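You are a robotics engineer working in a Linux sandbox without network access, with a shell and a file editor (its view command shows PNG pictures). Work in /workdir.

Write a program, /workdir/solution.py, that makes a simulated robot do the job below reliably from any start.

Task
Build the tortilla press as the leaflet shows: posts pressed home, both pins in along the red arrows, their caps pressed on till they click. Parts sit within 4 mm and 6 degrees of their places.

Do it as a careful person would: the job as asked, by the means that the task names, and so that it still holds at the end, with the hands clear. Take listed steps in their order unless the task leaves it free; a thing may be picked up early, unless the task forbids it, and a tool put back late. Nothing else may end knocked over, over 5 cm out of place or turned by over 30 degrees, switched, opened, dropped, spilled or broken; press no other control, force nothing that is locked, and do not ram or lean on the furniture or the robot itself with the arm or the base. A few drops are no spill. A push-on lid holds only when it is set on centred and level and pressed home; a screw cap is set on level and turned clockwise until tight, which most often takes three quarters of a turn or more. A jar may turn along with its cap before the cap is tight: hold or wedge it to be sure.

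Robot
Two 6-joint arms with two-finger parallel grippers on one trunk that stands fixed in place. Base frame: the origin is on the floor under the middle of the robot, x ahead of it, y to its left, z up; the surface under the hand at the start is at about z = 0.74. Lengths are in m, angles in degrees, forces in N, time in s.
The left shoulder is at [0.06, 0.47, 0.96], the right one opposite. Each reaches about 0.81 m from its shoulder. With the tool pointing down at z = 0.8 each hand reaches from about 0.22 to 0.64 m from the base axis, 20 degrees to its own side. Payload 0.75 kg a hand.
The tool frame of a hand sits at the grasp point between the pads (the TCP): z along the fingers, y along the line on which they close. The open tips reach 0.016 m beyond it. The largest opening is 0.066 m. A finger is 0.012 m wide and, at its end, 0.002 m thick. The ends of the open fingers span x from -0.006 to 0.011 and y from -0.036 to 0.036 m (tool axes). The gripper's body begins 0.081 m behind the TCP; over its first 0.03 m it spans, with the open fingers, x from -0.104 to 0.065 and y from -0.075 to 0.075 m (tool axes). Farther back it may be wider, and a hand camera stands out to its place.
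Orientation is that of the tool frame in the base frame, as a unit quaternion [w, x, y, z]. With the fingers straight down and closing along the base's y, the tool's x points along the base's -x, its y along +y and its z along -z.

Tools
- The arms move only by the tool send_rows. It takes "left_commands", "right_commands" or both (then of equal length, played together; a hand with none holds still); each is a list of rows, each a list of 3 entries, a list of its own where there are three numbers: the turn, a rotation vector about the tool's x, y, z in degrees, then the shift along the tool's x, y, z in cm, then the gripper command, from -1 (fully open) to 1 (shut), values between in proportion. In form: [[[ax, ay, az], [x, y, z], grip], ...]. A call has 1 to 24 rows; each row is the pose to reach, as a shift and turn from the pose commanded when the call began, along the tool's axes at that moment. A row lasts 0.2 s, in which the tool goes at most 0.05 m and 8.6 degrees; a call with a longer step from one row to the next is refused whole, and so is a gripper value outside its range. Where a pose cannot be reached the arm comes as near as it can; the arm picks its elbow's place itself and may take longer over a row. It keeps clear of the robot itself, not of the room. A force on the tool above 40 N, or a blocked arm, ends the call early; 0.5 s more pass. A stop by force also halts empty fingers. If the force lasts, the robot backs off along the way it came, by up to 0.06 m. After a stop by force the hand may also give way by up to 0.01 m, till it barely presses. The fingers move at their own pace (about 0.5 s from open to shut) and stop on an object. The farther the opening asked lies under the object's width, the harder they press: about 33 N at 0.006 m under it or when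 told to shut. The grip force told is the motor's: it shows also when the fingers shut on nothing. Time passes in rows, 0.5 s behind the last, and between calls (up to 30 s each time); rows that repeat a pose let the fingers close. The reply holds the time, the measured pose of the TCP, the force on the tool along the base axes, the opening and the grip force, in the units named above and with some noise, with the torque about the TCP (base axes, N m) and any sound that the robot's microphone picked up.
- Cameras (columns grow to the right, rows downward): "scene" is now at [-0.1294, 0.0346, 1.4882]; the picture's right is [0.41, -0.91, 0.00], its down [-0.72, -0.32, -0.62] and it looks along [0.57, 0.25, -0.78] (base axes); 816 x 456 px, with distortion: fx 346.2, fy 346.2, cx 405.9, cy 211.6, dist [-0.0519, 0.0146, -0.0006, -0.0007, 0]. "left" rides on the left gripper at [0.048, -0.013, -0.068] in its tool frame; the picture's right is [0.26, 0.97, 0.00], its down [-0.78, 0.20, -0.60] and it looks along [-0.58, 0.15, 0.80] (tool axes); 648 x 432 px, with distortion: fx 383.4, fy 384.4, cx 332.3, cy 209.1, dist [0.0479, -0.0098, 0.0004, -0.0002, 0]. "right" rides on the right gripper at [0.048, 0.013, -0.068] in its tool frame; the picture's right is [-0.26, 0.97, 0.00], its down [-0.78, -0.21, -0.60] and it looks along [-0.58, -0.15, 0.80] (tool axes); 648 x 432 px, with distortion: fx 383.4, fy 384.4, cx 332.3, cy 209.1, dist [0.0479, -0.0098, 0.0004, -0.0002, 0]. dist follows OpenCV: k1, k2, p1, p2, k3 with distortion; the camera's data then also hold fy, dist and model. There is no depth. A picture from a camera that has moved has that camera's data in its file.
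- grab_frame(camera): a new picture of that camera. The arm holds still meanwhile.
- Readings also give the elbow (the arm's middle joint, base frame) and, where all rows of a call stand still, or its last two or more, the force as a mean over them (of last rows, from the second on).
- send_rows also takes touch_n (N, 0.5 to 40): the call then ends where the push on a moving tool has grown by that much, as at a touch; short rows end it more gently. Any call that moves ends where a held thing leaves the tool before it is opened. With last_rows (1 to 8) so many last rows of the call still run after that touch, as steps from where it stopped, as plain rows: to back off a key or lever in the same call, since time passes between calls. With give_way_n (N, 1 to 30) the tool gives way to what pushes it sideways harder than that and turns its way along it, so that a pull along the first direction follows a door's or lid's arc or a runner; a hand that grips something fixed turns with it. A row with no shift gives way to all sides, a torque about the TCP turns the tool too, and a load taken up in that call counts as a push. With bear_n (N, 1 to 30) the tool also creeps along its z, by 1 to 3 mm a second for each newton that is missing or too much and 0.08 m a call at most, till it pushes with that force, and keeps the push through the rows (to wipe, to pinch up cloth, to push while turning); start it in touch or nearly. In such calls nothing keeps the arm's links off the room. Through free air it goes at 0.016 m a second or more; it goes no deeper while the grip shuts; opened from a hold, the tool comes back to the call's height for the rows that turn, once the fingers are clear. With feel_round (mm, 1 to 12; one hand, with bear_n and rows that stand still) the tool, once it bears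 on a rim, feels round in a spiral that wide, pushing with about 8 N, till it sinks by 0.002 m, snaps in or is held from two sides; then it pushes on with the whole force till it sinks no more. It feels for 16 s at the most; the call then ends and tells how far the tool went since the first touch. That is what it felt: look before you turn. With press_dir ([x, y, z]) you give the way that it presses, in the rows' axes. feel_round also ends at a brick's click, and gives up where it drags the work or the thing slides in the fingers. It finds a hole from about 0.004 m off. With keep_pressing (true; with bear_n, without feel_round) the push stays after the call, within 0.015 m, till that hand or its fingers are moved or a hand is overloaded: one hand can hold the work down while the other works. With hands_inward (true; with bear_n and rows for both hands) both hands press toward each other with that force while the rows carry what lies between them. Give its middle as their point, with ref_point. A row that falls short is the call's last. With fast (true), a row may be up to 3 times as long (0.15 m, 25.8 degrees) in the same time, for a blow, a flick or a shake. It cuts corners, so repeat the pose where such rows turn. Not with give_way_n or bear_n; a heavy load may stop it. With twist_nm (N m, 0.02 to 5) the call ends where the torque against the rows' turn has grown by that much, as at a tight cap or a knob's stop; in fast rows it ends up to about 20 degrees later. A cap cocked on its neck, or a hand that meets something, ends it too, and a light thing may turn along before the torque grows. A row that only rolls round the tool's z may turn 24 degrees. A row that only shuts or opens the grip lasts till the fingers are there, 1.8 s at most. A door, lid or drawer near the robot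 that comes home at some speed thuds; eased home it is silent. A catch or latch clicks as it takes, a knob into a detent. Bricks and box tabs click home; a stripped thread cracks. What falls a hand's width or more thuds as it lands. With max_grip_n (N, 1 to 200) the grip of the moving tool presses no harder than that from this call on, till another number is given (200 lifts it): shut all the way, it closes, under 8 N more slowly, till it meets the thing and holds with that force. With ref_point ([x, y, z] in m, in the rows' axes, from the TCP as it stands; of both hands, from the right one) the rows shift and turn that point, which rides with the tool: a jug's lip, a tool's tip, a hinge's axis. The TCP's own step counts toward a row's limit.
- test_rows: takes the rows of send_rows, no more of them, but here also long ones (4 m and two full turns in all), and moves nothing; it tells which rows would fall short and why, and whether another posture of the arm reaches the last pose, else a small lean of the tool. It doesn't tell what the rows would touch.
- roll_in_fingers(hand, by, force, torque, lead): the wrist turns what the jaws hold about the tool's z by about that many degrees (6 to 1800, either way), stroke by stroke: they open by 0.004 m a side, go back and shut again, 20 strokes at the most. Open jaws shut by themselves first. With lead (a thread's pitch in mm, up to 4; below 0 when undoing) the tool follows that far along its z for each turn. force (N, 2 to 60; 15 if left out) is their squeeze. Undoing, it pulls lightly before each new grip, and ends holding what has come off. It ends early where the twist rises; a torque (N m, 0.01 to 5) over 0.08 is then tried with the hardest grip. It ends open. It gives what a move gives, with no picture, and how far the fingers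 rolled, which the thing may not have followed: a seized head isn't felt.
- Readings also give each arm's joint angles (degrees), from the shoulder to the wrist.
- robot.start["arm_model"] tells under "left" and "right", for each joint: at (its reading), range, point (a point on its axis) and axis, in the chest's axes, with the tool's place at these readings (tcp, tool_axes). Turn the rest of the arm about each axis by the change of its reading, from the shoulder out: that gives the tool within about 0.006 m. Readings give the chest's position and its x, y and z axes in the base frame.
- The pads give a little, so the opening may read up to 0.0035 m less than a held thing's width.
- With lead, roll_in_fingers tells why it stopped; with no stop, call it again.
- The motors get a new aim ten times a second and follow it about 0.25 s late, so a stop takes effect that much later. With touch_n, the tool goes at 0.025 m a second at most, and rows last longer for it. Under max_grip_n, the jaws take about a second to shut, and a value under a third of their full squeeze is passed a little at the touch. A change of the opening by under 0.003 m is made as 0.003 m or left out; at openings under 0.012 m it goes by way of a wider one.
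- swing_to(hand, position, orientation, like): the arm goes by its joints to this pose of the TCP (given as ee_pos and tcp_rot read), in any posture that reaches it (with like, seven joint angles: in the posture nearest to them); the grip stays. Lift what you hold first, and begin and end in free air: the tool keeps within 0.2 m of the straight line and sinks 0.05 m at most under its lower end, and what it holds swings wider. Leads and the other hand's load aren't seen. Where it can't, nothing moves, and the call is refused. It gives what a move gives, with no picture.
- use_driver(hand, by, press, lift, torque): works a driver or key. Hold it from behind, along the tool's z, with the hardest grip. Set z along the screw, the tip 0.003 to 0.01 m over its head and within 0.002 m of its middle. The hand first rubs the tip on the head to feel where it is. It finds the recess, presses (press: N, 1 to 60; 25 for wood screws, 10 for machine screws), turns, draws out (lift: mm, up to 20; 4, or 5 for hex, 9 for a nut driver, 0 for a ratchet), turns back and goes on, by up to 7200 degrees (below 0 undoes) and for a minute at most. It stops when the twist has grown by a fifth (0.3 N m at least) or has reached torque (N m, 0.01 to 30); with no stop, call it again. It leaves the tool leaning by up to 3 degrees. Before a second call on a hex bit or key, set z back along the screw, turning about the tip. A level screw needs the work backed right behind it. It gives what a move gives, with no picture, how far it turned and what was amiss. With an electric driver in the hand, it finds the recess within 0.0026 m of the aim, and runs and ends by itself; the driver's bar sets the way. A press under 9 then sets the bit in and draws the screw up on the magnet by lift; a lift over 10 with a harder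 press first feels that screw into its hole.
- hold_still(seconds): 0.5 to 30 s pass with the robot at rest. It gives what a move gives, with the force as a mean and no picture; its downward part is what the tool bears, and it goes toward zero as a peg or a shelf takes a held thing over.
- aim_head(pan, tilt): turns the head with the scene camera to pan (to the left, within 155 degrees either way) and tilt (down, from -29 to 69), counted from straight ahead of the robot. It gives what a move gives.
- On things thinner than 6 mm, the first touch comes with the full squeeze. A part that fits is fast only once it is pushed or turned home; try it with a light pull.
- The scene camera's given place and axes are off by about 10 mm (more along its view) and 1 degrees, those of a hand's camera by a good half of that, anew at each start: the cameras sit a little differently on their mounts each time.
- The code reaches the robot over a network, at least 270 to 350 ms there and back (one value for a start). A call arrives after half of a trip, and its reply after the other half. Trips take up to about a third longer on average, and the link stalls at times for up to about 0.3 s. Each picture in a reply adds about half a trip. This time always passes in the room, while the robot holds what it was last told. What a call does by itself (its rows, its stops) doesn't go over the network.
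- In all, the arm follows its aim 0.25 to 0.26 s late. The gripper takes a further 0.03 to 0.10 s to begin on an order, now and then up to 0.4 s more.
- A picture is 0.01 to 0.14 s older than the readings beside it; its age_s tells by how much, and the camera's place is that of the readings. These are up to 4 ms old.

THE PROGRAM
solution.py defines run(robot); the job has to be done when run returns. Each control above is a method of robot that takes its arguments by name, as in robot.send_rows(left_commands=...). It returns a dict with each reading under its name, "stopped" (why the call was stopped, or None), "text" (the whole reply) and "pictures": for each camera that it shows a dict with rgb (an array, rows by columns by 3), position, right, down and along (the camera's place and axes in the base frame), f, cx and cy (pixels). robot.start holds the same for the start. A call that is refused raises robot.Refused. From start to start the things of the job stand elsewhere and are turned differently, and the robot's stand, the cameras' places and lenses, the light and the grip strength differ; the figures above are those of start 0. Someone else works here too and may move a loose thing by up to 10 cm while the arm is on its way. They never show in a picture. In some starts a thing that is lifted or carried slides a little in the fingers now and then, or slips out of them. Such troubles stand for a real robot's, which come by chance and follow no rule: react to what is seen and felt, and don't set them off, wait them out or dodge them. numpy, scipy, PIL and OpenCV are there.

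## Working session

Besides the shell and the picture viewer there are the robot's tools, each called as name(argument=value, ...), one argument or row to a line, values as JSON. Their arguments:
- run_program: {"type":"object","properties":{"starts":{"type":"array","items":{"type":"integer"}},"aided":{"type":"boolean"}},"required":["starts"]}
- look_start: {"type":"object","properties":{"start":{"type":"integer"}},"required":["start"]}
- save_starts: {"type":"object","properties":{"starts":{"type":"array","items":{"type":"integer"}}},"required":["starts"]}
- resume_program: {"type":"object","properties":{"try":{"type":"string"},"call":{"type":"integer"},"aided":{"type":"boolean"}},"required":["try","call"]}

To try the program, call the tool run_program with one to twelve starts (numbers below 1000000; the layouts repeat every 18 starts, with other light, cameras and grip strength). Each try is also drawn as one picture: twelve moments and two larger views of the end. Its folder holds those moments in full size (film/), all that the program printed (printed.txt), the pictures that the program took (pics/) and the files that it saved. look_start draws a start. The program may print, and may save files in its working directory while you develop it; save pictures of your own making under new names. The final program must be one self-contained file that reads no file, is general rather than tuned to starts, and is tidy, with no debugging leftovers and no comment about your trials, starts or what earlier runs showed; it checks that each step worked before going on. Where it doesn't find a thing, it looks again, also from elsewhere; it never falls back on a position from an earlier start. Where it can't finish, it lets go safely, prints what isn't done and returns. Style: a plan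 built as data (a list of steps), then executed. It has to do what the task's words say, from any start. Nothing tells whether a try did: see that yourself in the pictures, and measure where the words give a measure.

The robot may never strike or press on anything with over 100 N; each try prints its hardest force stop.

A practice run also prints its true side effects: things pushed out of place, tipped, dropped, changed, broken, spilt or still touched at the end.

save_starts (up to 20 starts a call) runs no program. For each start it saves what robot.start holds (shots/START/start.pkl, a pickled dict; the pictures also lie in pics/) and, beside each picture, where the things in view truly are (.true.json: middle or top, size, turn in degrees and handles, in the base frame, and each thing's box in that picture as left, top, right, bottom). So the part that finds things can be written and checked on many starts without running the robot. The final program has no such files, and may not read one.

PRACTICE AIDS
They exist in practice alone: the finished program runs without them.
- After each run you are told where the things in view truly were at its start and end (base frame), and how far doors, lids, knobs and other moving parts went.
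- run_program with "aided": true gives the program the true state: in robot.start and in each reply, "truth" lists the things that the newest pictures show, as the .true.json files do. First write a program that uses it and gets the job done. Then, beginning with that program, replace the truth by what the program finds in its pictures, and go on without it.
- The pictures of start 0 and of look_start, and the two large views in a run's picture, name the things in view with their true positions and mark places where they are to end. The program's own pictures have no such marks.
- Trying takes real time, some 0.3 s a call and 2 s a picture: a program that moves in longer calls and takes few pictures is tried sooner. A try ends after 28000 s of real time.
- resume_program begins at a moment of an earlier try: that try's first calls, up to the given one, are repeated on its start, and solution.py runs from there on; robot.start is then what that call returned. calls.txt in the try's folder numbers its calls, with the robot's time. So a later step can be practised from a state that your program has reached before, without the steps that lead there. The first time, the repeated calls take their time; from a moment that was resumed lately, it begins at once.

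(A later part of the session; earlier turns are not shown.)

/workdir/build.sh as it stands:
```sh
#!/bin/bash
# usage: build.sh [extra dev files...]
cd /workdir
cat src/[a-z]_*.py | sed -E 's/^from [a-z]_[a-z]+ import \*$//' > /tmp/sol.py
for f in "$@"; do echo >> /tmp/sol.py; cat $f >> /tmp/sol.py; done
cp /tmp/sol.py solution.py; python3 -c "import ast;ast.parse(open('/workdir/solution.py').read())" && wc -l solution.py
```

```bash
cd /workdir && cat src/d_see.py src/e_find.py
```

```text
from c_arms import *

# ---------------------------------------------------------------- fitting shapes to pictures

# Hues (red over blue, green over both) of each material, counted from the table's, with their spread.
HUES = np.array([[0.92, 0.03], [0.78, 0.05], [0.66, -0.07], [1.25, -0.35], [0.25, 0], [0.27, 0]], np.float32)
SPREAD = np.array([[0.33, 0.13], [0.33, 0.13], [0.30, 0.13], [0.50, 0.25], [0.35, 0.15], [0.28, 0.15]], np.float32)
UNSEEN = 0.35


class Picture:
    """One camera frame: its lens, and its brightness and two hues at several scales."""

    def __init__(self, data, table=None):
        self.rgb = np.asarray(data['rgb'], np.float32)
        self.size = np.array(self.rgb.shape[1::-1])
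        self.focal = np.array([data['f'], data.get('fy', data['f'])])
        self.centre = np.array([data['cx'], data['cy']])
        self.dist = np.array(data.get('dist', np.zeros(5)), float)
        u, _, v = np.linalg.svd(np.array([data['right'], data['down'], data['along']]).T)
        self.told = pose(u @ v, data['position'])
        self.hidden = np.zeros(self.rgb.shape[:2], np.uint8)
        self.floor = 0.06 * float(np.percentile(self.rgb[::4, ::4], 80)) + 2
        self._maps, self.fits, self.camera, self.colours = {}, {}, None, None
        self.table = np.zeros(3, np.float32)
        tones = self.tones(cv2.GaussianBlur(self.rgb, (0, 0), 2)[::4, ::4])
        bluest = np.median(tones[tones[..., 1] < np.percentile(tones[..., 1], 10) + 0.03], 0)
        bluest[1] = min(bluest[1], -0.2)
        self.table = bluest if table is None or bluest[1] < table[1] + 0.06 else table

    def tones(self, rgb):
        r, g, b = np.moveaxis(np.log(rgb + self.floor), -1, 0)
        return np.stack([(r + g + b) / 3, r - b, g - (r + b) / 2], -1) - self.table

    def map(self, blur):
        if blur not in self._maps:
            self._maps[blur] = cv2.GaussianBlur(self.tones(cv2.GaussianBlur(self.rgb, (0, 0), 0.7)), (0, 0), blur)
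        return self._maps[blur]

    def project(self, points):
        xy = points[..., :2] / np.maximum(points[..., 2:], 0.004)
        k1, k2, p1, p2 = self.dist[:4]
        r2 = np.minimum(np.sum(xy * xy, -1), 2.5)
        x, y = np.clip(xy[..., 0], -2, 2), np.clip(xy[..., 1], -2, 2)
        skew = np.stack([2 * p1 * x * y + p2 * (r2 + 2 * x * x), p1 * (r2 + 2 * y * y) + 2 * p2 * x * y], -1)
        return (xy * (1 + k1 * r2 + k2 * r2 * r2)[..., None] + skew) * self.focal + self.centre

    def index(self, uv):
        """Flat pixel indices, and whether each is in plain view."""
        u, v = np.rint(uv[..., 0]).astype(int), np.rint(uv[..., 1]).astype(int)
        w, h = self.size
        flat = np.clip(v, 0, h - 1) * w + np.clip(u, 0, w - 1)
        return flat, (u > 1) & (v > 1) & (u < w - 2) & (v < h - 2) & (self.hidden.ravel()[flat] == 0)

    def paint(self, canvas, corners, value, grow=3):
        """Fills what a convex body, given by its corners in the camera's frame, covers."""
        if corners[:, 2].min() <= 0.005:
            a, b = np.triu_indices(len(corners), 1)
            corners = (corners[a] + np.linspace(0, 1, 30)[:, None, None] * (corners[b] - corners[a])).reshape(-1, 3)
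        else:
            corners = np.linspace(corners, np.roll(corners, 1, 0), 6).reshape(-1, 3)
        corners = corners[corners[:, 2] > 0.005]
        if len(corners) > 3:
            hull = cv2.convexHull(np.rint(self.project(corners)).astype(np.int32))
            cv2.fillConvexPoly(canvas, hull, value)
            cv2.polylines(canvas, [hull], True, value, 2 * grow)


def blocked(points, solids, slack=0.0003):
    """Which points (camera frame) lie behind one of the solids."""
    out = np.zeros(len(points), bool)
    for planes in solids:
        along = points @ planes[:, :3].T
        room = planes[:, 3] - slack
        with np.errstate(divide='ignore', invalid='ignore'):
            t = room / along
        enter = np.where(along < 0, t, 0).max(1)
        leave = np.where(along > 0, t, 1).min(1)
        out |= np.maximum(enter, 0) < np.minimum(leave, 1)
    return out


class Edges:
    """The edge points of a shape that a picture should show, with the shape at T in the camera's frame."""

    def __init__(self, picture, shape, T, screens=(), margin=0.0, pitch=3.0, pick=None):
        rows = shape.rows
        eye = inv(T)[:3, 3]
        sight = unit(eye - rows[:, :3])
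        f1, f2 = np.sum(sight * rows[:, 6:9], 1), np.sum(sight * rows[:, 9:12], 1)
        kind = rows[:, 12]
        rim = (f1 > 0) != (f2 > 0)
        use = np.where(kind >= OPENING, f1 > 0.25, rim | ((kind == SHARP) & (np.minimum(f1, f2) > 0.1)))
        index = np.flatnonzero(use) if pick is None else pick
        points = move(T, rows[index, :3])
        uv = picture.project(points)
        step = (picture.project(move(T, rows[index, :3] + 0.01 * rows[index, 3:6])) - uv) * 100
        length = norm(step, axis=1)
        if pick is None:
            keep = (points[:, 2] > 0.012) & (uv > -margin).all(1) & (uv < picture.size + margin).all(1)
            keep &= np.diff(np.floor(np.cumsum(np.minimum(length, pitch)) / pitch + 1e-6), prepend=0) > 0
            keep[keep] = ~blocked(points[keep], solids_at(shape.solids, T))
            keep[keep] = ~blocked(points[keep], screens, -0.0005)
            index, points, uv, step, length = index[keep], points[keep], uv[keep], step[keep], length[keep]
        rows = rows[index]
        self.index, self.uv, self.kind, self.stuff = index, uv, rows[:, 12].astype(int), rows[:, 13].astype(int)
        self.rim = rim[index] & (self.kind < OPENING)
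        self.length, self.scale = np.maximum(length, pitch), picture.focal[0] / np.maximum(1000 * points[:, 2], 12)
        outward = np.where((self.kind >= OPENING)[:, None], rows[:, 9:12], rows[:, 6:9] + rows[:, 9:12])
        normal = unit(step[:, ::-1] * (1, -1))
        away = picture.project(move(T, rows[:, :3] + 1e-5 * outward)) - uv
        self.normal = normal * np.where(np.sum(normal * away, 1) < 0, -1, 1)[:, None]
        steps = [X, Y, Z] + [np.cross(axis, rows[:, :3]) for axis in (X, Y, Z)]
        self.jacobian = np.stack([(picture.project(move(T, rows[:, :3] + 1e-6 * s)) - uv) * 1e6 for s in steps], -1)
        self.across = np.einsum('nk,nkj->nj', self.normal, self.jacobian)
        self.behind = 2 * move(T, rows[:, :3] + 0.001 * unit(outward))
        # An outline may look a little wide or narrow; that of a mirroring steel shaft much more so.
        steel, along = self.stuff == STEEL, rows[:, 0] / SHAFT
        millimetres = np.c_[0.15 * (self.rim & ~steel), 0.5 * steel * along, 0.5 * steel * (1 - along)]
        self.swelling = self.scale[:, None] * millimetres

    def tell(self, sure, miss=0.0, size=np.zeros(3)):
        """The information that the points give on the pose, whatever the swelling, and which way their offsets pull.

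        Close up, the shape's own errors count for more than the pixels."""
        w = sure * np.minimum(self.length, 12) / (3 + self.scale ** 3 * np.where(self.stuff == STEEL, 1.5, 0.4))
        J = np.c_[self.across, self.swelling]
        info, pull = J.T @ (J * w[:, None]), J.T @ (w * miss)
        by_size = info[:6, 6:] @ inv(info[6:, 6:] + np.eye(3))
        return info[:6, :6] - by_size @ info[6:, :6], pull[:6] - by_size @ (pull[6:] - size)


def likeness(tones, stuff):
    d = np.sum(((tones[..., 1:] - HUES[stuff]) / SPREAD[stuff]) ** 2, -1)
    return 1 / (1 + (d / 2) ** 2)


def evidence(inner, outer, edges):
    """How much the tones on the two sides look like each edge: 0 to 1."""
    d = outer - inner
    light = np.where(edges.kind == OPENING, np.maximum(d[..., 0], 0), np.where(edges.kind == MARK, 0, d[..., 0]))
    hue = np.where(edges.kind == OPENING, 0, np.where(edges.kind == MARK, 3 * np.maximum(d[..., 2], 0) ** 2,
                                                      d[..., 1] ** 2 + 2 * d[..., 2] ** 2))
    contrast = light * light + 2 * hue
    own = np.where((edges.kind == OPENING)[:, None], outer, inner)
    return contrast / (contrast + 0.08) * (0.15 + 0.85 * likeness(own, edges.stuff))


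def agreement(picture, edges, uv, reach):
    """Evidence for each edge point when it lies at uv, looked for within the reach in pixels."""
    tones = picture.map(max(0.5, reach / 2)).reshape(-1, 3)
    a, seen_a = picture.index(uv - reach * edges.normal)
    b, seen_b = picture.index(uv + reach * edges.normal)
    return np.where(seen_a & seen_b, evidence(tones[a], tones[b], edges), UNSEEN)


def root(cov):
    w, v = np.linalg.eigh(cov)
    return v * np.sqrt(np.maximum(w, 1e-16))


def search(picture, shape, T, cov, screens, rng):
    """Annealed search within the given uncertainty; returns a few likely poses."""
    L = root(cov)
    edges = Edges(picture, shape, T, screens)
    if len(edges.uv) < 6:
        edges = Edges(picture, shape, T, screens, 60)
    if len(edges.uv) < 6:
        return [T]
    wander = float(np.sqrt(np.mean(np.sum((edges.jacobian @ L) ** 2, (1, 2)))))
    if wander < 1.0:
        return [T]
    extent = float(np.sqrt(np.sum(np.var(edges.uv, 0))))
    stages = [r for r in (10, 6, 3.5, 2) if r <= max(2, min(1.2 * wander, extent / 5))]
    z = np.zeros((1, 6))
    for stage, reach in enumerate(stages):
        edges = Edges(picture, shape, T @ twist(L @ z[0]), screens, 2 * wander if stage == 0 else 30)
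        if len(edges.uv) > 170:
            odds = np.where(edges.kind >= OPENING, 2.5, 1.0)
            pick = np.sort(rng.choice(edges.index, 170, False, odds / odds.sum()))
            edges = Edges(picture, shape, T @ twist(L @ z[0]), screens, pick=pick)
        if len(edges.uv) < 6:
            break
        across = edges.across @ L
        stride = root(inv(across.T @ across / len(across) / reach ** 2 + 2 * np.eye(6)))
        points = shape.rows[edges.index, :3]

        def merit(z):
            uv = picture.project(move(T @ twist(z @ L.T), points).astype(np.float32))
            worth = min(len(points), 100) * 0.9
            return worth * agreement(picture, edges, uv, reach).mean(1) - 0.5 * np.sum(z * z, 1)

        if stage == 0:
            count = int(np.clip(150 * (wander / reach) ** 2, 150, 2500))
            z = np.vstack([z, 1.15 * rng.standard_normal((count, 6))])
        score = merit(z)
        keep = 10 if stage == 0 else 4
        chosen = []
        for i in np.argsort(-score)[:300]:
            if all(np.sqrt(np.mean((across @ (z[i] - z[j])) ** 2)) > 0.7 * reach for j in chosen):
                chosen.append(i)
                if len(chosen) == keep:
                    break
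        z, score = z[chosen], score[chosen]
        for scale in (1.0, 0.7, 0.5, 0.4, 0.3):
            tries = z[:, None] + scale * rng.standard_normal((len(z), 24, 6)) @ stride.T * 0.6
            scores = merit(tries.reshape(-1, 6)).reshape(len(z), -1)
            weights = np.exp(np.minimum(scores - scores.max(1, keepdims=True), 0) / 1.5)
            mean = np.einsum('ct,ctj->cj', weights / weights.sum(1, keepdims=True), tries)
            tries = np.concatenate([tries, mean[:, None], z[:, None]], 1)
            scores = np.c_[scores, merit(mean), score]
            z, score = tries[np.arange(len(z)), scores.argmax(1)], scores.max(1)
        order = np.argsort(-score)
        z, score = z[order], score[order]
    return [T @ twist(L @ v) for v in z[:2]]


def measure(picture, edges, reach):
    """Offset of the nearest fitting edge along each point's normal, its evidence, and whether it is in view."""
    offsets = np.arange(-reach - 2, reach + 2.01, 0.5)
    tangent = edges.normal[:, ::-1] * (1, -1)
    line = edges.uv[:, None] + offsets[:, None] * edges.normal[:, None]
    rgb = 0
    for side in (-1.5, 0, 1.5):
        at = (line + side * tangent[:, None]).astype(np.float32)
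        rgb = rgb + cv2.remap(picture.rgb, at, None, cv2.INTER_LINEAR, borderMode=cv2.BORDER_REPLICATE) / 3
    rgb = cv2.GaussianBlur(rgb, (5, 1), 1.0)
    tones = picture.tones(rgb).transpose(1, 0, 2)
    strength = evidence(tones[:-8], tones[8:], edges).T
    slope = norm(rgb[:, 5:-3] - rgb[:, 3:-5], axis=2)
    offsets = offsets[4:-4]
    peak = np.zeros(slope.shape, bool)
    peak[:, 1:-1] = (slope[:, 1:-1] >= slope[:, :-2]) & (slope[:, 1:-1] > slope[:, 2:])
    nearness = np.exp(-0.5 * (offsets / (0.7 * reach)) ** 2)
    worth = peak * strength * np.sqrt(slope / (slope.max(1, keepdims=True) + 1e-6)) * nearness
    i, k = np.arange(len(slope)), np.clip(worth.argmax(1), 1, len(offsets) - 2)
    a, b, c = slope[i, k - 1], slope[i, k], slope[i, k + 1]
    found = offsets[k] + 0.5 * np.clip(0.5 * (a - c) / np.minimum(a - 2 * b + c, -1e-6), -0.5, 0.5)
    seen = picture.index(edges.uv - 2 * edges.normal)[1] & picture.index(edges.uv + 2 * edges.normal)[1]
    return found, strength[i, k] * peak[i, k] * seen, seen


class Fit:
    """A shape's pose in a picture, refined on its edges, with what the picture tells about it.

    It has the length of the edges in view (seen), the share of them that are found, how far the pose is from the prior
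    one (surprise), and a merit that weighs all that."""

    def __init__(self, picture, shape, T, prior, cov, screens):
        self.T, self.info, self.pull = T, np.zeros((6, 6)), np.zeros(6)
        self.seen, self.share, self.surprise, self.merit = 0, 0.0, 0.0, -np.inf
        precision, size = np.eye(9), np.zeros(3)
        precision[:6, :6] = inv(cov + 1e-13 * np.eye(6))
        for reach, soft in ((4, 2.0), (3, 1.2), (2.5, 0.8), (2.5, 0.7)):
            edges = Edges(picture, shape, self.T, screens)
            if len(edges.uv) < 6:
                return
            edges.uv += (edges.swelling @ size)[:, None] * edges.normal
            found, strength, seen = measure(picture, edges, reach)
            J, off = np.c_[edges.across, edges.swelling], np.r_[twist_of(inv(prior) @ self.T), size]
            miss, slack = found, np.hypot(1, 0.2 * edges.scale)
            for _ in range(4):
                sure = np.clip(1.6 * strength - 0.25, 0, 1) / (1 + (miss / soft / slack) ** 2) ** 2
                w = sure * np.minimum(edges.length, 12) / 3 / slack ** 2
                step = np.linalg.solve(J.T @ (J * w[:, None]) + precision, J.T @ (w * found) - precision @ off)
                miss = found - J @ step
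            self.T, size = self.T @ twist(step[:6]), size + step[6:]
        self.info, self.pull = edges.tell(sure, miss, size)
        self.tally(shape, edges, seen, np.clip(2.5 * strength - 0.25, 0, 1) / (1 + (miss / 1.3 / slack) ** 4))
        off = twist_of(inv(prior) @ self.T)
        self.surprise = float(off @ precision[:6, :6] @ off)
        self.merit = 0.6 * (self.share * max(self.seen, 1) - 0.4 * self.seen) - 0.5 * (self.surprise + size @ size)

    def tally(self, shape, edges, seen, good):
        """Sums up the edges; those with the shape itself behind them are faint and count for less."""
        plain = edges.rim & ~blocked(edges.behind, solids_at(shape.solids, self.T))
        count = seen * np.where(plain | (edges.kind >= OPENING), 1, 0.4) * edges.length / 3
        self.seen = float(count.sum())
        self.share = float(count @ good) / max(self.seen, 1)


def locate(picture, shape, T, cov, screens, rng):
    """The best fit of a shape that is expected at T in the camera's frame, with that covariance."""
    return max((Fit(picture, shape, start, T, cov, screens) for start in search(picture, shape, T, cov, screens, rng)),
               key=lambda fit: fit.merit)
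from d_see import *

# ---------------------------------------------------------------- finding things by their colour

BLUE, UNKNOWN = 6, 7
PITCH = 0.003
MAP_X, MAP_Y = np.meshgrid(np.arange(0.12, 1.1, PITCH), np.arange(-0.85, 0.85, PITCH), indexing='ij')
# Brightness and hues of oak, pine, walnut, red, steel or paper, black and the table, and their spreads.
LOOKS = np.array([[-0.2, 0.93, 0.025], [0.05, 0.78, 0.04], [-0.5, 0.68, -0.07], [-0.2, 1.1, -0.37], [0.3, 0.34, 0],
                  [-0.8, 0.3, 0], [0, 0.03, 0]], np.float32)
LOOKS_SPREAD = np.array([[0.5, 0.17, 0.04], [0.5, 0.15, 0.04], [0.45, 0.2, 0.04], [0.5, 0.3, 0.12], [0.4, 0.11, 0.04],
                         [0.35, 0.14, 0.04], [0.5, 0.11, 0.04]], np.float32)
GLARE = np.float32([0.7, 0.33, 0])


def materials(picture):
    """For each pixel, how likely it shows each material; the two light woods count as one."""
    if picture.colours is None:
        off = picture.map(0.5)[:, :, None] - LOOKS
        d = np.min([np.sum(((off - glare * (GLARE - LOOKS)) / LOOKS_SPREAD) ** 2, -1) + 4 * glare
                    for glare in (0, 0.35)], 0)
        p = np.exp(-0.5 * (d - d.min(-1, keepdims=True)))
        picture.colours = p = p / p.sum(-1, keepdims=True)
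        p[..., OAK] = p[..., PINE] = p[..., OAK] + p[..., PINE]
    return picture.colours


def from_above(picture, view, image, height):
    """An image of the picture's size as a map of the level plane at that height; zero where it is not seen."""
    points = move(view, np.stack([MAP_X, MAP_Y, np.full_like(MAP_X, height)], -1).astype(np.float32))
    uv = picture.project(points).astype(np.float32)
    ahead = norm(points[..., :2], axis=-1) < 1.55 * points[..., 2]
    return cv2.remap(image.astype(np.float32), uv[..., 0], uv[..., 1], cv2.INTER_LINEAR) * ahead


def stencil(polygons, radius):
    """Convex outlines, in m round the middle, drawn at the map's pitch."""
    half = int(radius / PITCH) + 7
    fine = np.zeros((6 * half + 3,) * 2, np.uint8)
    for points in polygons:
        cv2.fillConvexPoly(fine, cv2.convexHull(np.rint(3 * (points[:, 1::-1] / PITCH + half) + 1).astype(np.int32)), 1)
    return cv2.resize(fine.astype(np.float32), (2 * half + 1,) * 2, interpolation=cv2.INTER_AREA)


def matched(image, kernel):
    return cv2.filter2D(image, -1, kernel, borderType=cv2.BORDER_CONSTANT)


def table_top(picture, view):
    """The least and greatest x and y of the table's top, as far as it shows."""
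    blue = from_above(picture, view, materials(picture)[..., BLUE], TABLE) > 0.7
    _, labels, stats, _ = cv2.connectedComponentsWithStats(cv2.erode(blue.astype(np.uint8), np.ones((5, 5))))
    top = np.isin(labels, 1 + np.flatnonzero(stats[1:, cv2.CC_STAT_AREA] > 0.25 * stats[1:, cv2.CC_STAT_AREA].max()))
    x, y = MAP_X[top.sum(1) > 0.2 / PITCH, 0], MAP_Y[0, top.sum(0) > 0.15 / PITCH]
    return np.array([[x.min() + 0.01, y.min()], [x.max(), y.max()]])


def leaflet_foot(picture, view, table):
    """The pose of the line on which the leaflet stands, or None."""
    light, warmth, _ = np.moveaxis(picture.map(0.5), -1, 0)
    paper = from_above(picture, view, (light > -0.15) & (warmth > 0.18) & (warmth < 0.66), TABLE)
    paper = (2 * paper - 1) * (MAP_X < table[1, 0]) * (MAP_Y > table[0, 1]) * (MAP_Y < table[1, 1])
    found = []
    for yaw in range(-30, 31, 3):
        sheet = stencil([move(Rz(yaw), ring(0, 0.1, -0.21, 0.21, 0))], 0.26)
        round_it = stencil([move(Rz(yaw), ring(-0.03, 0.03, -0.24, 0.24, 0))], 0.26)
        weights = np.where(sheet > 0, sheet * (0.25 + round_it), -round_it)
        score = matched(paper, weights / abs(weights).sum())
        i = score.argmax()
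        found.append((score.flat[i], yaw, MAP_X.flat[i], MAP_Y.flat[i]))
    score, yaw, x, y = max(found)
    return shift(x, y, TABLE) @ Rz(yaw) if score > 0.25 else None


def lying(kind, turned):
    """A part turned so, on a surface at the origin."""
    points = move(turned, SHAPES[kind].points)
    return pose(None, -np.r_[(points.min(0) + points.max(0))[:2] / 2, points[:, 2].min()]) @ turned


POST_RESTS = [Ry(-90), Rx(90), Rx(180), Rx(0)]
RESTS = {kind: [lying(kind, turned) for turned in ways] for kind, ways in {
    'base': [Rx(0)], 'plate': [Rx(0)], 'rest': [Rx(0)], 'lever': [Rx(0), Ry(90)], 'short post': POST_RESTS,
    'tall post': POST_RESTS, 'pin': [Ry(3.7)], 'cap': [Rx(0), Ry(-90), Ry(90)]}.items()}


def coloured_solids(kind, rest):
    """Corners and material of the solids that a part shows; the rest is known by what lies on it."""
    bodies = [(kind, rest)] + [(other, rest @ T) for other, T in ON_REST.values() if kind == 'rest']
    return [(move(T, corners), stuff) for k, T in bodies for corners, stuff in zip(SHAPES[k].corners, SHAPES[k].stuffs)]


def sightings(picture, view, explained, allowed, kind, rest, height):
    """Places where a part, lying so at that height, would account for colours that nothing known does.

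    Gives pairs of a score, up to 1, and the part's pose."""
    colours, radius, solids = materials(picture), SHAPES[kind].radius, coloured_solids(kind, rest)
    expected = np.take_along_axis(colours, np.minimum(explained, BLUE)[..., None].astype(int), -1)[..., 0]
    crop = np.ix_(allowed.any(1), allowed.any(0))
    x, y, maps = MAP_X[crop], MAP_Y[crop], {}
    for stuff in dict.fromkeys(stuff for _, stuff in solids):
        above = 0.6 * next(corners[:, 2].max() for corners, s in solids if s == stuff)
        own = colours[..., stuff]
        gain = np.where(explained == BLUE, own - 0.25 * (1 - own) - 0.75 * expected, own - expected)
        maps[stuff] = (from_above(picture, view, gain * (explained != UNKNOWN), height + above) * allowed)[crop]
    yaws = np.arange(0, 360, 5 if radius > 0.08 else 10 if radius > 0.02 else 30)
    scores = np.zeros((len(yaws),) + x.shape, np.float32)
    for score, yaw in zip(scores, yaws):
        covered = 0
        for stuff in list(maps)[::-1]:
            inside = stencil([move(Rz(yaw), corners) for corners, s in solids if s == stuff], radius)
            fringe = cv2.dilate(inside, np.ones((9, 9))) - cv2.dilate(inside, np.ones((3, 3)))
            score += matched(maps[stuff], inside * (1 - covered)) - 0.4 * matched(np.maximum(maps[stuff], 0), fringe)
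            covered = np.maximum(covered, inside)
        score /= covered.sum()
    found, best = [], scores.max(0)
    least = max(0.15, 0.6 * best.max())
    for _ in range(3):
        distance = np.hypot(x - x.flat[best.argmax()], y - y.flat[best.argmax()])
        near = np.flatnonzero(distance < 0.006 + 0.25 * radius)
        local = scores.reshape(len(yaws), -1)[:, near]
        top, where = local.max(1), near[local.argmax(1)]
        crests = (top >= np.roll(top, 1)) & (top >= np.roll(top, -1))
        peaks = np.flatnonzero(crests & (top > max(least, top.max() - 0.2)))
        for i in range(len(yaws)) if kind == 'cap' and len(peaks) else peaks[np.argsort(-top[peaks])][:4]:
            found.append((float(top[i]), shift(x.flat[where[i]], y.flat[where[i]], height) @ Rz(yaws[i]) @ rest))
        best = np.where(distance < 0.012 + 0.5 * radius, -1, best)
        if best.max() < least:
            break
    return found
```

```bash
cd /workdir && cat src/f_world.py; sed -n 18,105p src/h_look.py
```

```text
from e_find import *

# ---------------------------------------------------------------- what is where

FLEX = spread(0.8, 0.2)
EDGE_NOISE = spread(0.15, 0.15)


class World:
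    """A Kalman filter over the arms' joint errors, the cameras' mounts and the poses of the things.

    Everything is a frame on a parent: the room (None), a hand, the head or another thing.
    A part that sits in a hole or socket has its slack noted: how far it can shift there."""

    def __init__(self):
        self.slots, self.local, self.parent, self.kind, self.slack = {}, {}, {}, {}, {}
        self.cov = np.zeros((0, 0))
        self.q, self.offsets, self.head = {}, {}, np.eye(4)
        for side in SIDES:
            self._slot(side + ' joints', np.diag(np.radians([1.2, 0.8, 0.8, 2.5, 2.5, 2.5]) ** 2))
            self.offsets[side] = np.zeros(6)
            self.put(side, np.eye(4), FLEX)

    def _slot(self, name, cov):
        if name not in self.slots:
            self.slots[name] = slice(len(self.cov), len(self.cov) + 6)
            self.cov = np.pad(self.cov, (0, 6))
        i = self.slots[name]
        self.cov[i], self.cov[:, i] = 0, 0
        self.cov[i, i] = cov

    def put(self, name, T, cov, parent=None, kind=None):
        self._slot(name, cov)
        self.local[name], self.parent[name] = T, parent
        self.slack.pop(name, None)
        if kind:
            self.kind[name] = kind

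    def forget(self, name):
        self.attach(name, None)
        self.kind.pop(name, None)
        self.slack.pop(name, None)

    def riders(self, name):
        return [other for other in self.kind if self.parent[other] == name]

    def reframe(self, name, S):
        """Describes a symmetric thing by another of its equivalent frames."""
        F = np.eye(len(self.cov))
        F[self.slots[name], self.slots[name]] = adjoint(inv(S))
        self.cov, self.local[name] = F @ self.cov @ F.T, self.local[name] @ S

    def shape(self, name):
        return SHAPES[self.kind[name]]

    def whole(self, name, kind):
        """The shape of a thing with all that rides on it."""
        riders = [(self.local[rider], self.shape(rider)) for rider in self.riders(name)]
        return combined([(np.eye(4), SHAPES[kind])] + riders) if riders else SHAPES[kind]

    def read(self, side, q):
        """Takes an arm's joint readings; what was known of its flex fades as it moves."""
        i, keep = self.slots[side], np.exp(-norm(q - self.q.get(side, q)) / 60)
        self.cov[i] *= keep
        self.cov[:, i] *= keep
        self.cov[i, i] += (1 - keep ** 2) * FLEX
        self.local[side], self.q[side] = twist(keep * twist_of(self.local[side])), q

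    def frame(self, name):
        """A frame's pose in the room, and how it depends on the filter's state."""
        J = np.zeros((6, len(self.cov)))
        if name is None or name == 'head':
            return self.head if name else np.eye(4), J
        if name in SIDES:
            q = self.q[name] + self.offsets[name]
            T, J[:, self.slots[name + ' joints']] = tool_at(name, q), jacobian(name, q)
        else:
            T, J = self.frame(self.parent[name])
        J = adjoint(inv(self.local[name])) @ J
        J[:, self.slots[name]] += np.eye(6)
        return T @ self.local[name], J

    def at(self, name, seen_from=None):
        return inv(self.frame(seen_from)[0]) @ self.frame(name)[0]

    def relative(self, name, seen_from):
        (A, Ja), (B, Jb) = self.frame(seen_from), self.frame(name)
        T = inv(A) @ B
        return T, Jb - adjoint(inv(T)) @ Ja

    def doubt(self, name, seen_from=None):
        J = self.relative(name, seen_from)[1]
        return J @ self.cov @ J.T

    def attach(self, name, parent):
        T, J = self.relative(name, parent)
        F = np.eye(len(self.cov))
        F[self.slots[name]] = J
        self.cov = F @ self.cov @ F.T
        self.local[name], self.parent[name] = T, parent

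    def loosen(self, name, cov):
        self.cov[self.slots[name], self.slots[name]] += cov

    def learn(self, name, seen_from, T, info, pull=np.zeros(6), noise=np.zeros((6, 6))):
        """Takes in that a frame lies at T from another, with the given information matrix."""
        expected, J = self.relative(name, seen_from)
        soften = inv(np.eye(6) + info @ noise)
        pull, info = soften @ (info @ twist_of(inv(expected) @ T) + pull), soften @ info
        gain = self.cov @ J.T @ inv(np.eye(6) + info @ J @ self.cov @ J.T)
        step = gain @ pull
        self.cov -= gain @ info @ J @ self.cov
        self.cov = (self.cov + self.cov.T) / 2
        for side in SIDES:
            self.offsets[side] = self.offsets[side] + np.degrees(step[self.slots[side + ' joints']])
        for key in self.local:
            self.local[key] = self.local[key] @ twist(step[self.slots[key]])

    def held(self, side):
        return next(iter(self.riders(side)), None)

    def empty_hands(self):
        return [side for side in SIDES if not self.held(side)]

    def joints(self, side):
        return self.q[side] + self.offsets[side]


def level(T, mm, degrees, up_mm=0.0, tilt=0.0, pivot=(0, 0, 0)):
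    """Covariance, in its own axes, of a thing at T that may have slid and turned on a level surface."""
    A = adjoint(pose(T[:3, :3].T, pivot))
    return A @ spread(np.array([mm, mm, up_mm]), np.array([tilt, tilt, degrees])) @ A.T


def mouth_sign(picture, T, screens):
    """Up to 1 if a cap, at T in the camera's frame, has its dark bore at the expected end; down to -1 if not."""
    facing = unit(move(T, (CAP / 2, 0, 0))) @ T[:3, 0]
    rim, middle = (move(T, disc(CAP * (facing < 0), radius)) for radius in (0.0085, 0.0025))
    if abs(facing) < 0.35 or blocked(middle, screens).any() or not picture.index(picture.project(middle))[1].all():
        return 0.0
    light = picture.map(0.5)[..., 0].ravel()
    rim, middle = (np.median(light[picture.index(picture.project(points))[0]]) for points in (rim, middle))
    return facing * np.clip((rim - middle - 0.14) / 0.14, -1, 1)


class Looker(Rig):
    """Keeps track of where things are."""

    def __init__(self, robot):
        super().__init__(robot)
        self.tables, self.table, self.unsure = {}, None, set()
        for side, arm in self.arms.items():
            picture = Picture(robot.start['pictures'][side])
            self.tables[side], arm.mount = picture.table, inv(tool_at(side, self.world.q[side])) @ picture.told
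        self.start_afresh()

    def start_afresh(self):
        """Forgets all but where the hand cameras sit, which the fingertips in their first pictures tell."""
        readings, self.world = self.world.q, World()
        world = self.world
        world.q = readings
        world.put('scene camera', np.eye(4), spread(np.array([7, 7, 12]), 0.8), 'head')
        for side, arm in self.arms.items():
            camera = side + ' camera'
            world.put(camera, arm.mount, spread(np.array([4, 4, 6]), 0.4), side)
            fit = locate(Picture(self.robot.start['pictures'][side]), finger_shape(self.robot.start[side + '_opening']),
                         inv(arm.mount), world.doubt(side, camera), (), self.rng)
            if fit.share > 0.5:
                world.learn(side, camera, fit.T, fit.info, fit.pull, spread(0.1, 0.1))

    def snap(self, camera):
        picture = Picture(self.call('grab_frame', camera=camera)['pictures'][camera], self.tables.get(camera))
        self.tables[camera], picture.camera = picture.table, camera + ' camera'
        if camera == 'scene':
            self.world.head = picture.told
        else:
            self.mask_fingers(picture, camera)
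        return picture

    def mask_fingers(self, picture, side):
        for corners in hand(self.arms[side].opening).corners[:6]:
            picture.paint(picture.hidden, move(self.world.at(side, side + ' camera'), corners), 1)
        return picture

    def in_view(self, camera, but):
        """All that could stand in a camera's way, in its frame."""
        view, own = inv(self.world.at(camera)), camera.split()[0]
        bodies = self.bodies([*but, own])
        held = self.world.held(own)
        if held and held not in but:
            bodies.append((self.world.at(held), self.world.shape(held)))
        return [(view @ T, shape) for T, shape in bodies]

    def screens(self, camera, *but):
        return [solid for T, shape in self.in_view(camera, but) for solid in solids_at(shape.solids, T)]

    def may_have_moved(self, name):
        """How far a thing may have got since it was last seen, short of being taken away."""
        world = self.world
        if name in world.slack:
            return world.slack[name]
        if world.parent[name] in SIDES:
            return in_fingers(world.local[name], 6, 12)
        tipping = float(name not in FLAT)
        return level(world.at(name), 6, 4, tipping, tipping, world.shape(name).middle)

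    def spot(self, picture, name, stays=False):
        """Looks for a thing about where it should be: True if it is there, False if not, None if out of view."""
        world, camera, moved = self.world, picture.camera, self.may_have_moved(name)
        T, cov = world.at(name, camera), world.doubt(name, camera) + spread(0.4, 0.3)
        fit = picture.fits[name] = locate(picture, world.shape(name), T, cov, self.screens(camera, name), self.rng)
        if fit.seen < 14:
            return None
        if (fit.share < 0.8 or fit.surprise > 15) and moved.any() and not stays:
            whole, screens = world.whole(name, KIT[name]), self.screens(camera, name, *world.riders(name))
            stayed = Fit(picture, whole, fit.T, T, cov, screens) if world.riders(name) else fit
            other = locate(picture, whole, T, cov + moved, screens, self.rng)
            convincing = other.merit > stayed.merit + 3 + 0.07 * other.seen * (stayed.share > 0.55)
            least_share, least_seen = (0.72, 130) if name in FLAT else (0.64, 24)
            if convincing and other.share > least_share and other.seen > least_seen and other.surprise < 40:
```

```bash
cd /workdir && cat src/i_plan.py
```

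```text
from h_look import *

# ---------------------------------------------------------------- choosing grasps and postures

TIP = 0.0158
ROUND_PARTS = ('pin', 'cap')
WEIGHT = {'plate': 5.0, 'lever': 1.0, 'pin': 0.65}
LEANS = 0, 15, -15, 30, -30, 50, -50


class Place(NamedTuple):
    """Where a part belongs on the base: it goes in along a way, for a stroke, led by a point of its own."""
    kind: str
    goal: np.ndarray
    way: np.ndarray
    stroke: float
    lead: tuple


class Grasps(NamedTuple):
    """Tool poses in a part's frame, with the width between the pads and a cost for each."""
    poses: np.ndarray
    widths: np.ndarray
    costs: np.ndarray

    def only(self, index):
        return Grasps(*(field[np.atleast_1d(index)] for field in self))


def pinches(point, closing, angles, depth, width, cost=0.0):
    """Grasps about a point, closing along an axis of the part, with the fingertips that far past the point."""
    angles, rolls = grid(angles, [0, 180])
    across = {'x': Rz(-90), 'y': Rz(0), 'z': Rx(90)}[closing]
    poses = pose(None, point) @ across @ Ry(angles) @ Rz(rolls) @ shift(-PAD[0], 0, depth - TIP)
    return Grasps(poses, np.full(len(poses), width), np.full(len(poses), cost))


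def joined(*sets):
    return Grasps(*map(np.concatenate, zip(*sets)))


def prods(face, azimuths):
    """Tool poses with the shut fingertips just off a face, whose z points into the part."""
    azimuths, tilts = grid(azimuths, [-30, -15, 0, 15, 30, 45])
    off = 0.001 + 0.005 * np.sin(np.radians(abs(tilts)))
    poses = face @ Rz(azimuths) @ shift(z=-off) @ Ry(tilts) @ shift(-PAD[0], 0, -TIP)
    return Grasps(poses, np.zeros(len(poses)), ((tilts - 10) / 30) ** 2)


def post_grasps(kind, width):
    top, around = POST_HEIGHT[kind], np.arange(0, 360, 15)
    return joined(pinches((0, 0, top - 0.018), 'y', around, 0.006, width),
                  pinches((0, 0, top - 0.028), 'y', around, 0.006, width, 0.2),
                  pinches((0, 0, 0.008), 'y', np.r_[0:121:15, 240:360:15], 0.006, width, 0.2),
                  pinches((0, 0, top - 0.029), 'x', around, 0.007, 0.02, 0.3))


GRASPS = {
    'short post': post_grasps('short post', 0.036),
    'tall post': post_grasps('tall post', 0.032),
    'plate': pinches((0, 0.006, 0.0305), 'x', np.arange(130, 231, 10), 0.007, 0.036),
    'lever': joined(*[pinches((0, y, 0.011), closing, np.r_[-45:46:15, 135:226:15] + turned, 0.007, width, cost)
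                      for y, cost in ((0.117, 0), (0.085, 0.6), (0.149, 0.6))
                      for closing, width, turned in (('x', 0.036, 0), ('z', 0.022, 90))]),
    'pin': joined(pinches((-0.008, 0, 0), 'y', np.arange(90, 181, 15), 0.005, 2 * KNOB),
                  pinches((0.044, 0, 0), 'y', np.arange(135, 226, 15), 0.005, 0.0098),
                  pinches((0.068, 0, 0), 'y', [180, 205, 230], 0.005, 0.0098, 1.0)),
    'cap': joined(pinches((0.011, 0, 0), 'y', [165, 180, 195], 0.004, 2 * KNOB),
                  pinches((0.011, 0, 0.002), 'y', [135, 150, 210, 225, 240, 255], 0.0045, 2 * KNOB),
                  pinches((0.013, 0, 0), 'y', [270], 0.005, 2 * KNOB)),
}
PRODS = {'pin': prods(shift(-HEAD) @ Ry(90), [0]), 'cap': prods(shift(CAP) @ Ry(-90), [0]),
         **{kind: prods(shift(z=top) @ Ry(180), np.arange(0, 360, 30)) for kind, top in POST_HEIGHT.items()}}
SPINS = Rx(np.arange(0, 360, 15))
SAME = {'pin': SPINS, 'cap': SPINS, 'plate': Rx([0]), 'lever': np.array([Rx(0), shift(z=0.022) @ Ry(180)]),
        'short post': Rz([0, 180]), 'tall post': Rz([0, 180])}
# How much wider than a part the fingers stand, and that at each of the stops on the way to pick it up or place it.
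OPEN_BY, LET_GO_BY = 0.016, 0.010
PICKING, PLACING = [OPEN_BY] * 3 + [0, 0], [0, 0, LET_GO_BY, LET_GO_BY]


def likest(kind, T, model):
    """Of the frames that describe a symmetric part at T, the one nearest to a model."""
    if kind in ROUND_PARTS:
        M = inv(T) @ model
        return T @ Rx(np.degrees(np.arctan2(M[2, 1] - M[1, 2], M[1, 1] + M[2, 2])))
    return min(T @ SAME.get(kind, Rx([0])), key=lambda frame: gap(frame, model)[1])


def nearest_goal(place, T):
    return likest(place.kind, place.goal, T)


def slant(grasps, place):
    """What it costs to push a pin or a cap with the fingers askew to it. A pin goes in by its head, best in view."""
    if place.kind not in ROUND_PARTS:
        return 0.0
    cost = 1.2 * (1 - grasps.poses[:, :3, 2] @ place.way)
    if place.kind == 'cap':
        return cost
    return np.where(move(grasps.poses, PAD)[:, 0] > 0.005, np.inf, cost + 0.5 * (grasps.poses[:, 0, 0] > 0.3))


def pressing(place, T):
    """What it costs to press a post with the tool at T: that takes aiming lower, but never into the robot's trunk."""
    if 'post' not in place.kind:
        return 0.0
    lower = shift(z=-np.array([0.02, 0.035, 0.055]))[:, None] @ T.reshape(-1, 4, 4)
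    room = clearance([(lower.reshape(-1, 4, 4), hand(0.036))], [(np.eye(4), TRUNK)], False)
    return 2.0 * (room < 0.003).reshape(3, *T.shape[:-2]).sum(0)


def strain(q):
    """How awkward postures are: near a joint's end, stretched out, or with the wrist straight."""
    margin = np.minimum(q - LOWEST, HIGHEST - q)
    cost = 2 * np.sum(np.clip(1 - margin / 16, 0, None) ** 2, -1)
    cost += (np.clip(60 - q[..., 2], 0, None) / 25) ** 2 + (np.clip(28 - abs(q[..., 4]), 0, None) / 14) ** 2
    return np.where((margin > 0.5).all(-1), cost, np.inf)


def pick_stops(T):
    """The tool's way to a grasp at T: hovering, close by, there, shut and lifted."""
    return np.stack([shift(z=0.03) @ T @ shift(z=-0.035), T @ shift(z=-0.022), T, T, shift(z=0.04) @ T])


def place_stops(T, way, stroke):
    """The tool's way to set a part in with the tool at T: hovering, entering, home and drawn back."""
    entering = pose(None, -(stroke + 0.003) * way) @ T
    return np.stack([pose(None, 0.025 * Z - 0.015 * way) @ entering, entering, T, T @ shift(z=-0.03)])


class Choice(NamedTuple):
    """For each of some grasps: the cost, the first posture, and which of the part's equivalent frames it is for."""
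    costs: np.ndarray
    postures: np.ndarray
    frames: np.ndarray


class Planner(Looker):
    """Works out how a part gets from where it is into a hand that can set it in its place."""

    def rough(self, side, stops):
        """Cost of paths of tool poses by the arm's postures alone, and those postures, for both bends of the wrist."""
        q = np.stack([joints_for(side, stops, flip) for flip in (1, -1)], 1)
        cost = strain(q - self.world.offsets[side]).max(0) + 0.25 * norm((q[0] - PARKED) * SWEEP, axis=-1)
        return np.where(np.isfinite(cost) & (abs(np.diff(q, axis=0)).max((0, -1), initial=0) < 45), cost, np.inf), q

    def rate(self, side, stops, openings, obstacles, extra=0.0, most=400):
        """Cost of paths of tool poses, all things considered, and the posture at the start of each."""
        costs, q = self.rough(side, stops)
        openings = np.broadcast_to(np.round(openings, 3), stops.shape[:2])
        low = (hand(0.03).skin @ stops[..., 2, :3, None] + stops[..., 2, 3, None, None]).min((0, 2, 3)) < TABLE - 0.003
        costs = np.where(low, np.inf, costs + extra)
        flips, paths = np.unravel_index(np.argsort(costs, None)[:min(most, np.isfinite(costs).sum())], costs.shape)
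        crowding = np.zeros(len(paths))
        for k in reversed(range(len(stops))):
            for opening in np.unique(openings[k, paths]):
                some = np.flatnonzero((openings[k, paths] == opening) & np.isfinite(crowding))
                if len(some):
                    bodies = arm_bodies(side, q[k, flips[some], paths[some]], opening)
                    above = clearance(bodies, [])
                    room = np.minimum(clearance(bodies, obstacles, False) - 0.008 * (k == 0 and len(stops) > 1),
                                      clearance([(bodies[0][0], BULK)], obstacles) - 0.009)
                    touching = np.minimum(room, above) < 0.001
                    crowded = np.where(touching, np.inf, 1.5 * np.clip(1 - room / 0.012, 0, None) ** 2)
                    crowding[some] = np.maximum(crowding[some], crowded)
        total = np.full(costs.shape, np.inf)
        total[flips, paths] = costs[flips, paths] + crowding
        return total.min(0), q[0, total.argmin(0), range(total.shape[1])]

    def choose(self, side, frames, grasps, stops, openings, obstacles, extra=0.0):
        """Rates each grasp on each of a part's equivalent frames and keeps the best frame for each."""
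        count = len(grasps.poses)
        paths = stops((frames[:, None] @ grasps.poses).reshape(-1, 4, 4))
        costs, q = self.rate(side, paths, np.tile(grasps.widths + np.array(openings)[:, None], len(frames)), obstacles,
                             np.broadcast_to(grasps.costs + extra, (len(frames), count)).ravel())
        best = costs.reshape(-1, count).argmin(0)
        return Choice(costs[best * count + range(count)], q[best * count + range(count)], best)

    def around(self, name):
        """The obstacles to plan with: the arms make way, and the part itself is meant to be touched."""
        return self.bodies([name, *SIDES])

    def picks(self, side, name, grasps, T=None):
        """Rates grasps for picking a part up where it lies, or at T."""
        T, kind = self.world.at(name) if T is None else T, KIT[name]
        frames = T @ (SPINS if kind in ROUND_PARTS else Rx([0]))
        if kind in ROUND_PARTS:
            frames = frames @ Rx(-np.degrees(np.arctan2(T[2, 1], T[2, 2])))
        tilt = angle((T @ grasps.poses)[:, :3, 2], -Z) * (kind in ('plate', 'lever'))
        choice = self.choose(side, frames, grasps, pick_stops, PICKING, self.around(name), (tilt / 50) ** 2)
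        return choice._replace(frames=frames[choice.frames])

    def placings(self, side, name, grasps, place):
        """Rates grasps for setting a part in its place."""
        base = self.world.at('base')
        way, frames = base[:3, :3] @ place.way, base @ place.goal @ SAME[place.kind]
        if place.kind in ROUND_PARTS:
            frames = pose(None, -0.004 * way) @ frames
        choice = self.choose(side, frames, grasps, lambda T: place_stops(T, way, place.stroke), PLACING,
                             self.around(name), slant(grasps, place) + pressing(place, frames[:, None] @ grasps.poses))
        return choice._replace(frames=SAME[place.kind][choice.frames])

    def holding(self, side):
        """The grasp that a hand has now, in each of the part's equivalent frames."""
        name = self.world.held(side)
        poses = inv(self.world.local[name] @ (Rx([0]) if KIT[name] in ROUND_PARTS else SAME[KIT[name]]))
        return Grasps(poses, np.full(len(poses), self.arms[side].opening), np.zeros(len(poses)))

    def inside_edge(self, points):
        """How far points lie inside the table's edge."""
        return np.minimum(points[..., :2] - self.table[0], self.table[1] - points[..., :2]).min(-1)

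    def free_spots(self, name, rest, keep_off):
        """Poses in which a part, resting so, could be set down on the table well clear of all else."""
        shape, wanted = self.world.shape(name), 0.014 if name == 'plate' else 0.028
        x, y, yaw = grid(np.arange(0.27, 0.62, 0.04), np.arange(-0.48, 0.49, 0.04), np.arange(0, 360, 30))
        spots = shift(x, y, TABLE) @ Rz(yaw) @ rest
        spots = spots[self.inside_edge(move(spots, shape.points)).min(1) > 0.025]
        spots = spots[self.rng.permutation(len(spots))[:900]]
        return spots[clearance([(spots, shape)], self.around(name) + list(keep_off), False) > wanted]

    def by_table(self, name, starts, ends, keep_off=(), anyhow=False):
        """The cheapest way of setting a part down for another grasp: cost, giver, its grasp, the spot and the posture.

        A cap is stood on its mouth, lest it roll. Where any way will do, a part may lie on another face or lean."""
        kind, choice = KIT[name], slice(None if anyhow else 1)
        rests = RESTS[kind][1::-1] if kind == 'cap' else RESTS[kind][choice]
        for rest in [lying(kind, Ry(lean) @ rest) for lean in LEANS[choice] for rest in rests]:
            cost, *how = self.by_spots(name, rest, self.free_spots(name, rest, keep_off), starts, ends)
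            if how:
                break
        return cost, *how

    def by_spots(self, name, rest, spots, starts, ends):
        """As by_table, for one way of resting and the given spots."""
        grasps = GRASPS[KIT[name]]
        if not len(spots):
            return (np.inf,)

        def cheapest(side, grasps, costs):
            """For each spot, roughly the least cost over the grasps that keep off the table."""
            above = clearance([(shift(z=TABLE) @ rest @ grasps.poses, hand(0.04))], []) > 0.001
            index = np.flatnonzero(above & np.isfinite(costs))
            index = index[np.argsort(costs[index])[:24]]
            T = (spots[:, None] @ grasps.poses[index]).reshape(1, -1, 4, 4)
            return (self.rough(side, T)[0].min(0).reshape(len(spots), -1) + costs[index]).min(1, initial=np.inf)

        giving = np.array([cheapest(side, *start) for side, start in starts.items()])
        total = giving.min(0) + np.min([cheapest(side, grasps, costs) for side, costs in ends.items()], 0)
        best = (np.inf,)
        for tried, i in enumerate(np.argsort(total + 0.3 * self.rng.random(len(spots)))[:40]):
            if total[i] < best[0] - 0.3 and (tried < 8 or best[0] > 6):
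                giver = list(starts)[giving[:, i].argmin()]
                held, costs = starts[giver]
                down = self.setting_down(giver, name, held, spots[i], costs)
                up = min((self.picks(side, name, grasps, spots[i]).costs + after).min() for side, after in ends.items())
                k = down.costs.argmin()
                if down.costs[k] + up < best[0]:
                    best = (down.costs[k] + up, giver, k, spots[i], down.postures[k])
        return best

    def setting_down(self, side, name, grasps, spot, extra=0.0):
        return self.choose(side, spot[None], grasps, lambda T: place_stops(T, -Z, 0.005), PLACING,
                           self.around(name), extra)

    def by_air(self, name, giver, held, costs, after):
        """The cheapest way of passing a part to the other hand: cost, the giver's grasp and posture, the taker's."""
        kind, taker, rng, count = KIT[name], OTHER[giver], self.rng, 250
        grasps, obstacles = GRASPS[kind], self.around(name)
        wanted = np.flatnonzero(np.isfinite(after))
        wanted = wanted[np.argsort(after[wanted])[:24]]
        spin, wanted = grid(np.arange(0, 360, 30) if kind in ROUND_PARTS else [0], wanted)
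        taking = Rx(spin) @ grasps.poses[wanted]
        where = shift(rng.uniform(0.33, 0.45, count), rng.uniform(-0.12, 0.12, count), rng.uniform(0.87, 0.94, count))
        azimuth, tilt, roll = (rng.uniform(*limits, count) for limits in ((20, 130), (80, 180), (0, 360)))
        tools = where @ Rz(SIDES[giver] * azimuth) @ Ry(tilt) @ Rz(roll)
        giving, giver_q = self.rate(giver, np.stack([tools, tools @ shift(z=-0.05)]), 0.05, obstacles, most=2 * count)
        usable, best, rated = np.flatnonzero(np.isfinite(giving)), (np.inf,), 0
        for g in np.argsort(costs)[:40]:
            if not costs[g] < best[0] or not len(wanted) or not len(usable) or rated > 7:
                break
            own, room = hand(held.widths[g] + LET_GO_BY), np.zeros(len(taking))
            for width in np.unique(grasps.widths[wanted]):
                some = grasps.widths[wanted] == width
                room[some] = np.min([clearance([(taking[some] @ shift(z=-back), hand(width + OPEN_BY))],
                                               [(held.poses[g] @ shift(z=-away), own)], False)
                                     for back, away in ((0, 0), (0.012, 0), (0.03, 0), (0, 0.015))], 0)
            fits = np.flatnonzero(room > 0.0025)
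            parts = tools[usable] @ inv(held.poses[g])
            T = (parts[:, None] @ taking[fits]).reshape(-1, 4, 4)
            crowding = 2 * np.clip(1 - room[fits] / 0.02, 0, None) ** 2
            extra = (giving[usable, None] + after[wanted[fits]] + crowding).ravel()
            if not len(T):
                continue
            rated += 1
            total, q = self.rate(taker, np.stack([T @ shift(z=-0.06), T]), 0.05, obstacles, extra + costs[g], 40)
            for i in np.argsort(total)[:min(12, np.isfinite(total).sum())]:
                a, t = usable[i // len(fits)], fits[i % len(fits)]
                arms = clearance(arm_bodies(taker, q[i][None], 0.05), arm_bodies(giver, giver_q[a], 0.05), False)[0]
                carried = clearance([(parts[[i // len(fits)]], SHAPES[kind])], obstacles)[0]
                if arms > 0.02 and carried > 0.025:
                    if total[i] < best[0]:
                        best = (total[i], g, giver_q[a], Rx(spin[t]), grasps.only(wanted[t]), q[i])
                    break
        return best
```

```bash
cd /workdir && ./build.sh && awk 'length>120' solution.py; grep -n "open(\|pickle\|truth\|import os" solution.py; python3 -m pyflakes solution.py 2>&1 | head; rm -rf dev/src_v2; cp -r src dev/src_v2; cp solution.py dev/solution_v2.py; md5sum solution.py
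```

```text
2840 solution.py
python3.13: No module named pyflakes
764bae2081a6ac2af6b07dc6d6a25d55  solution.py
```

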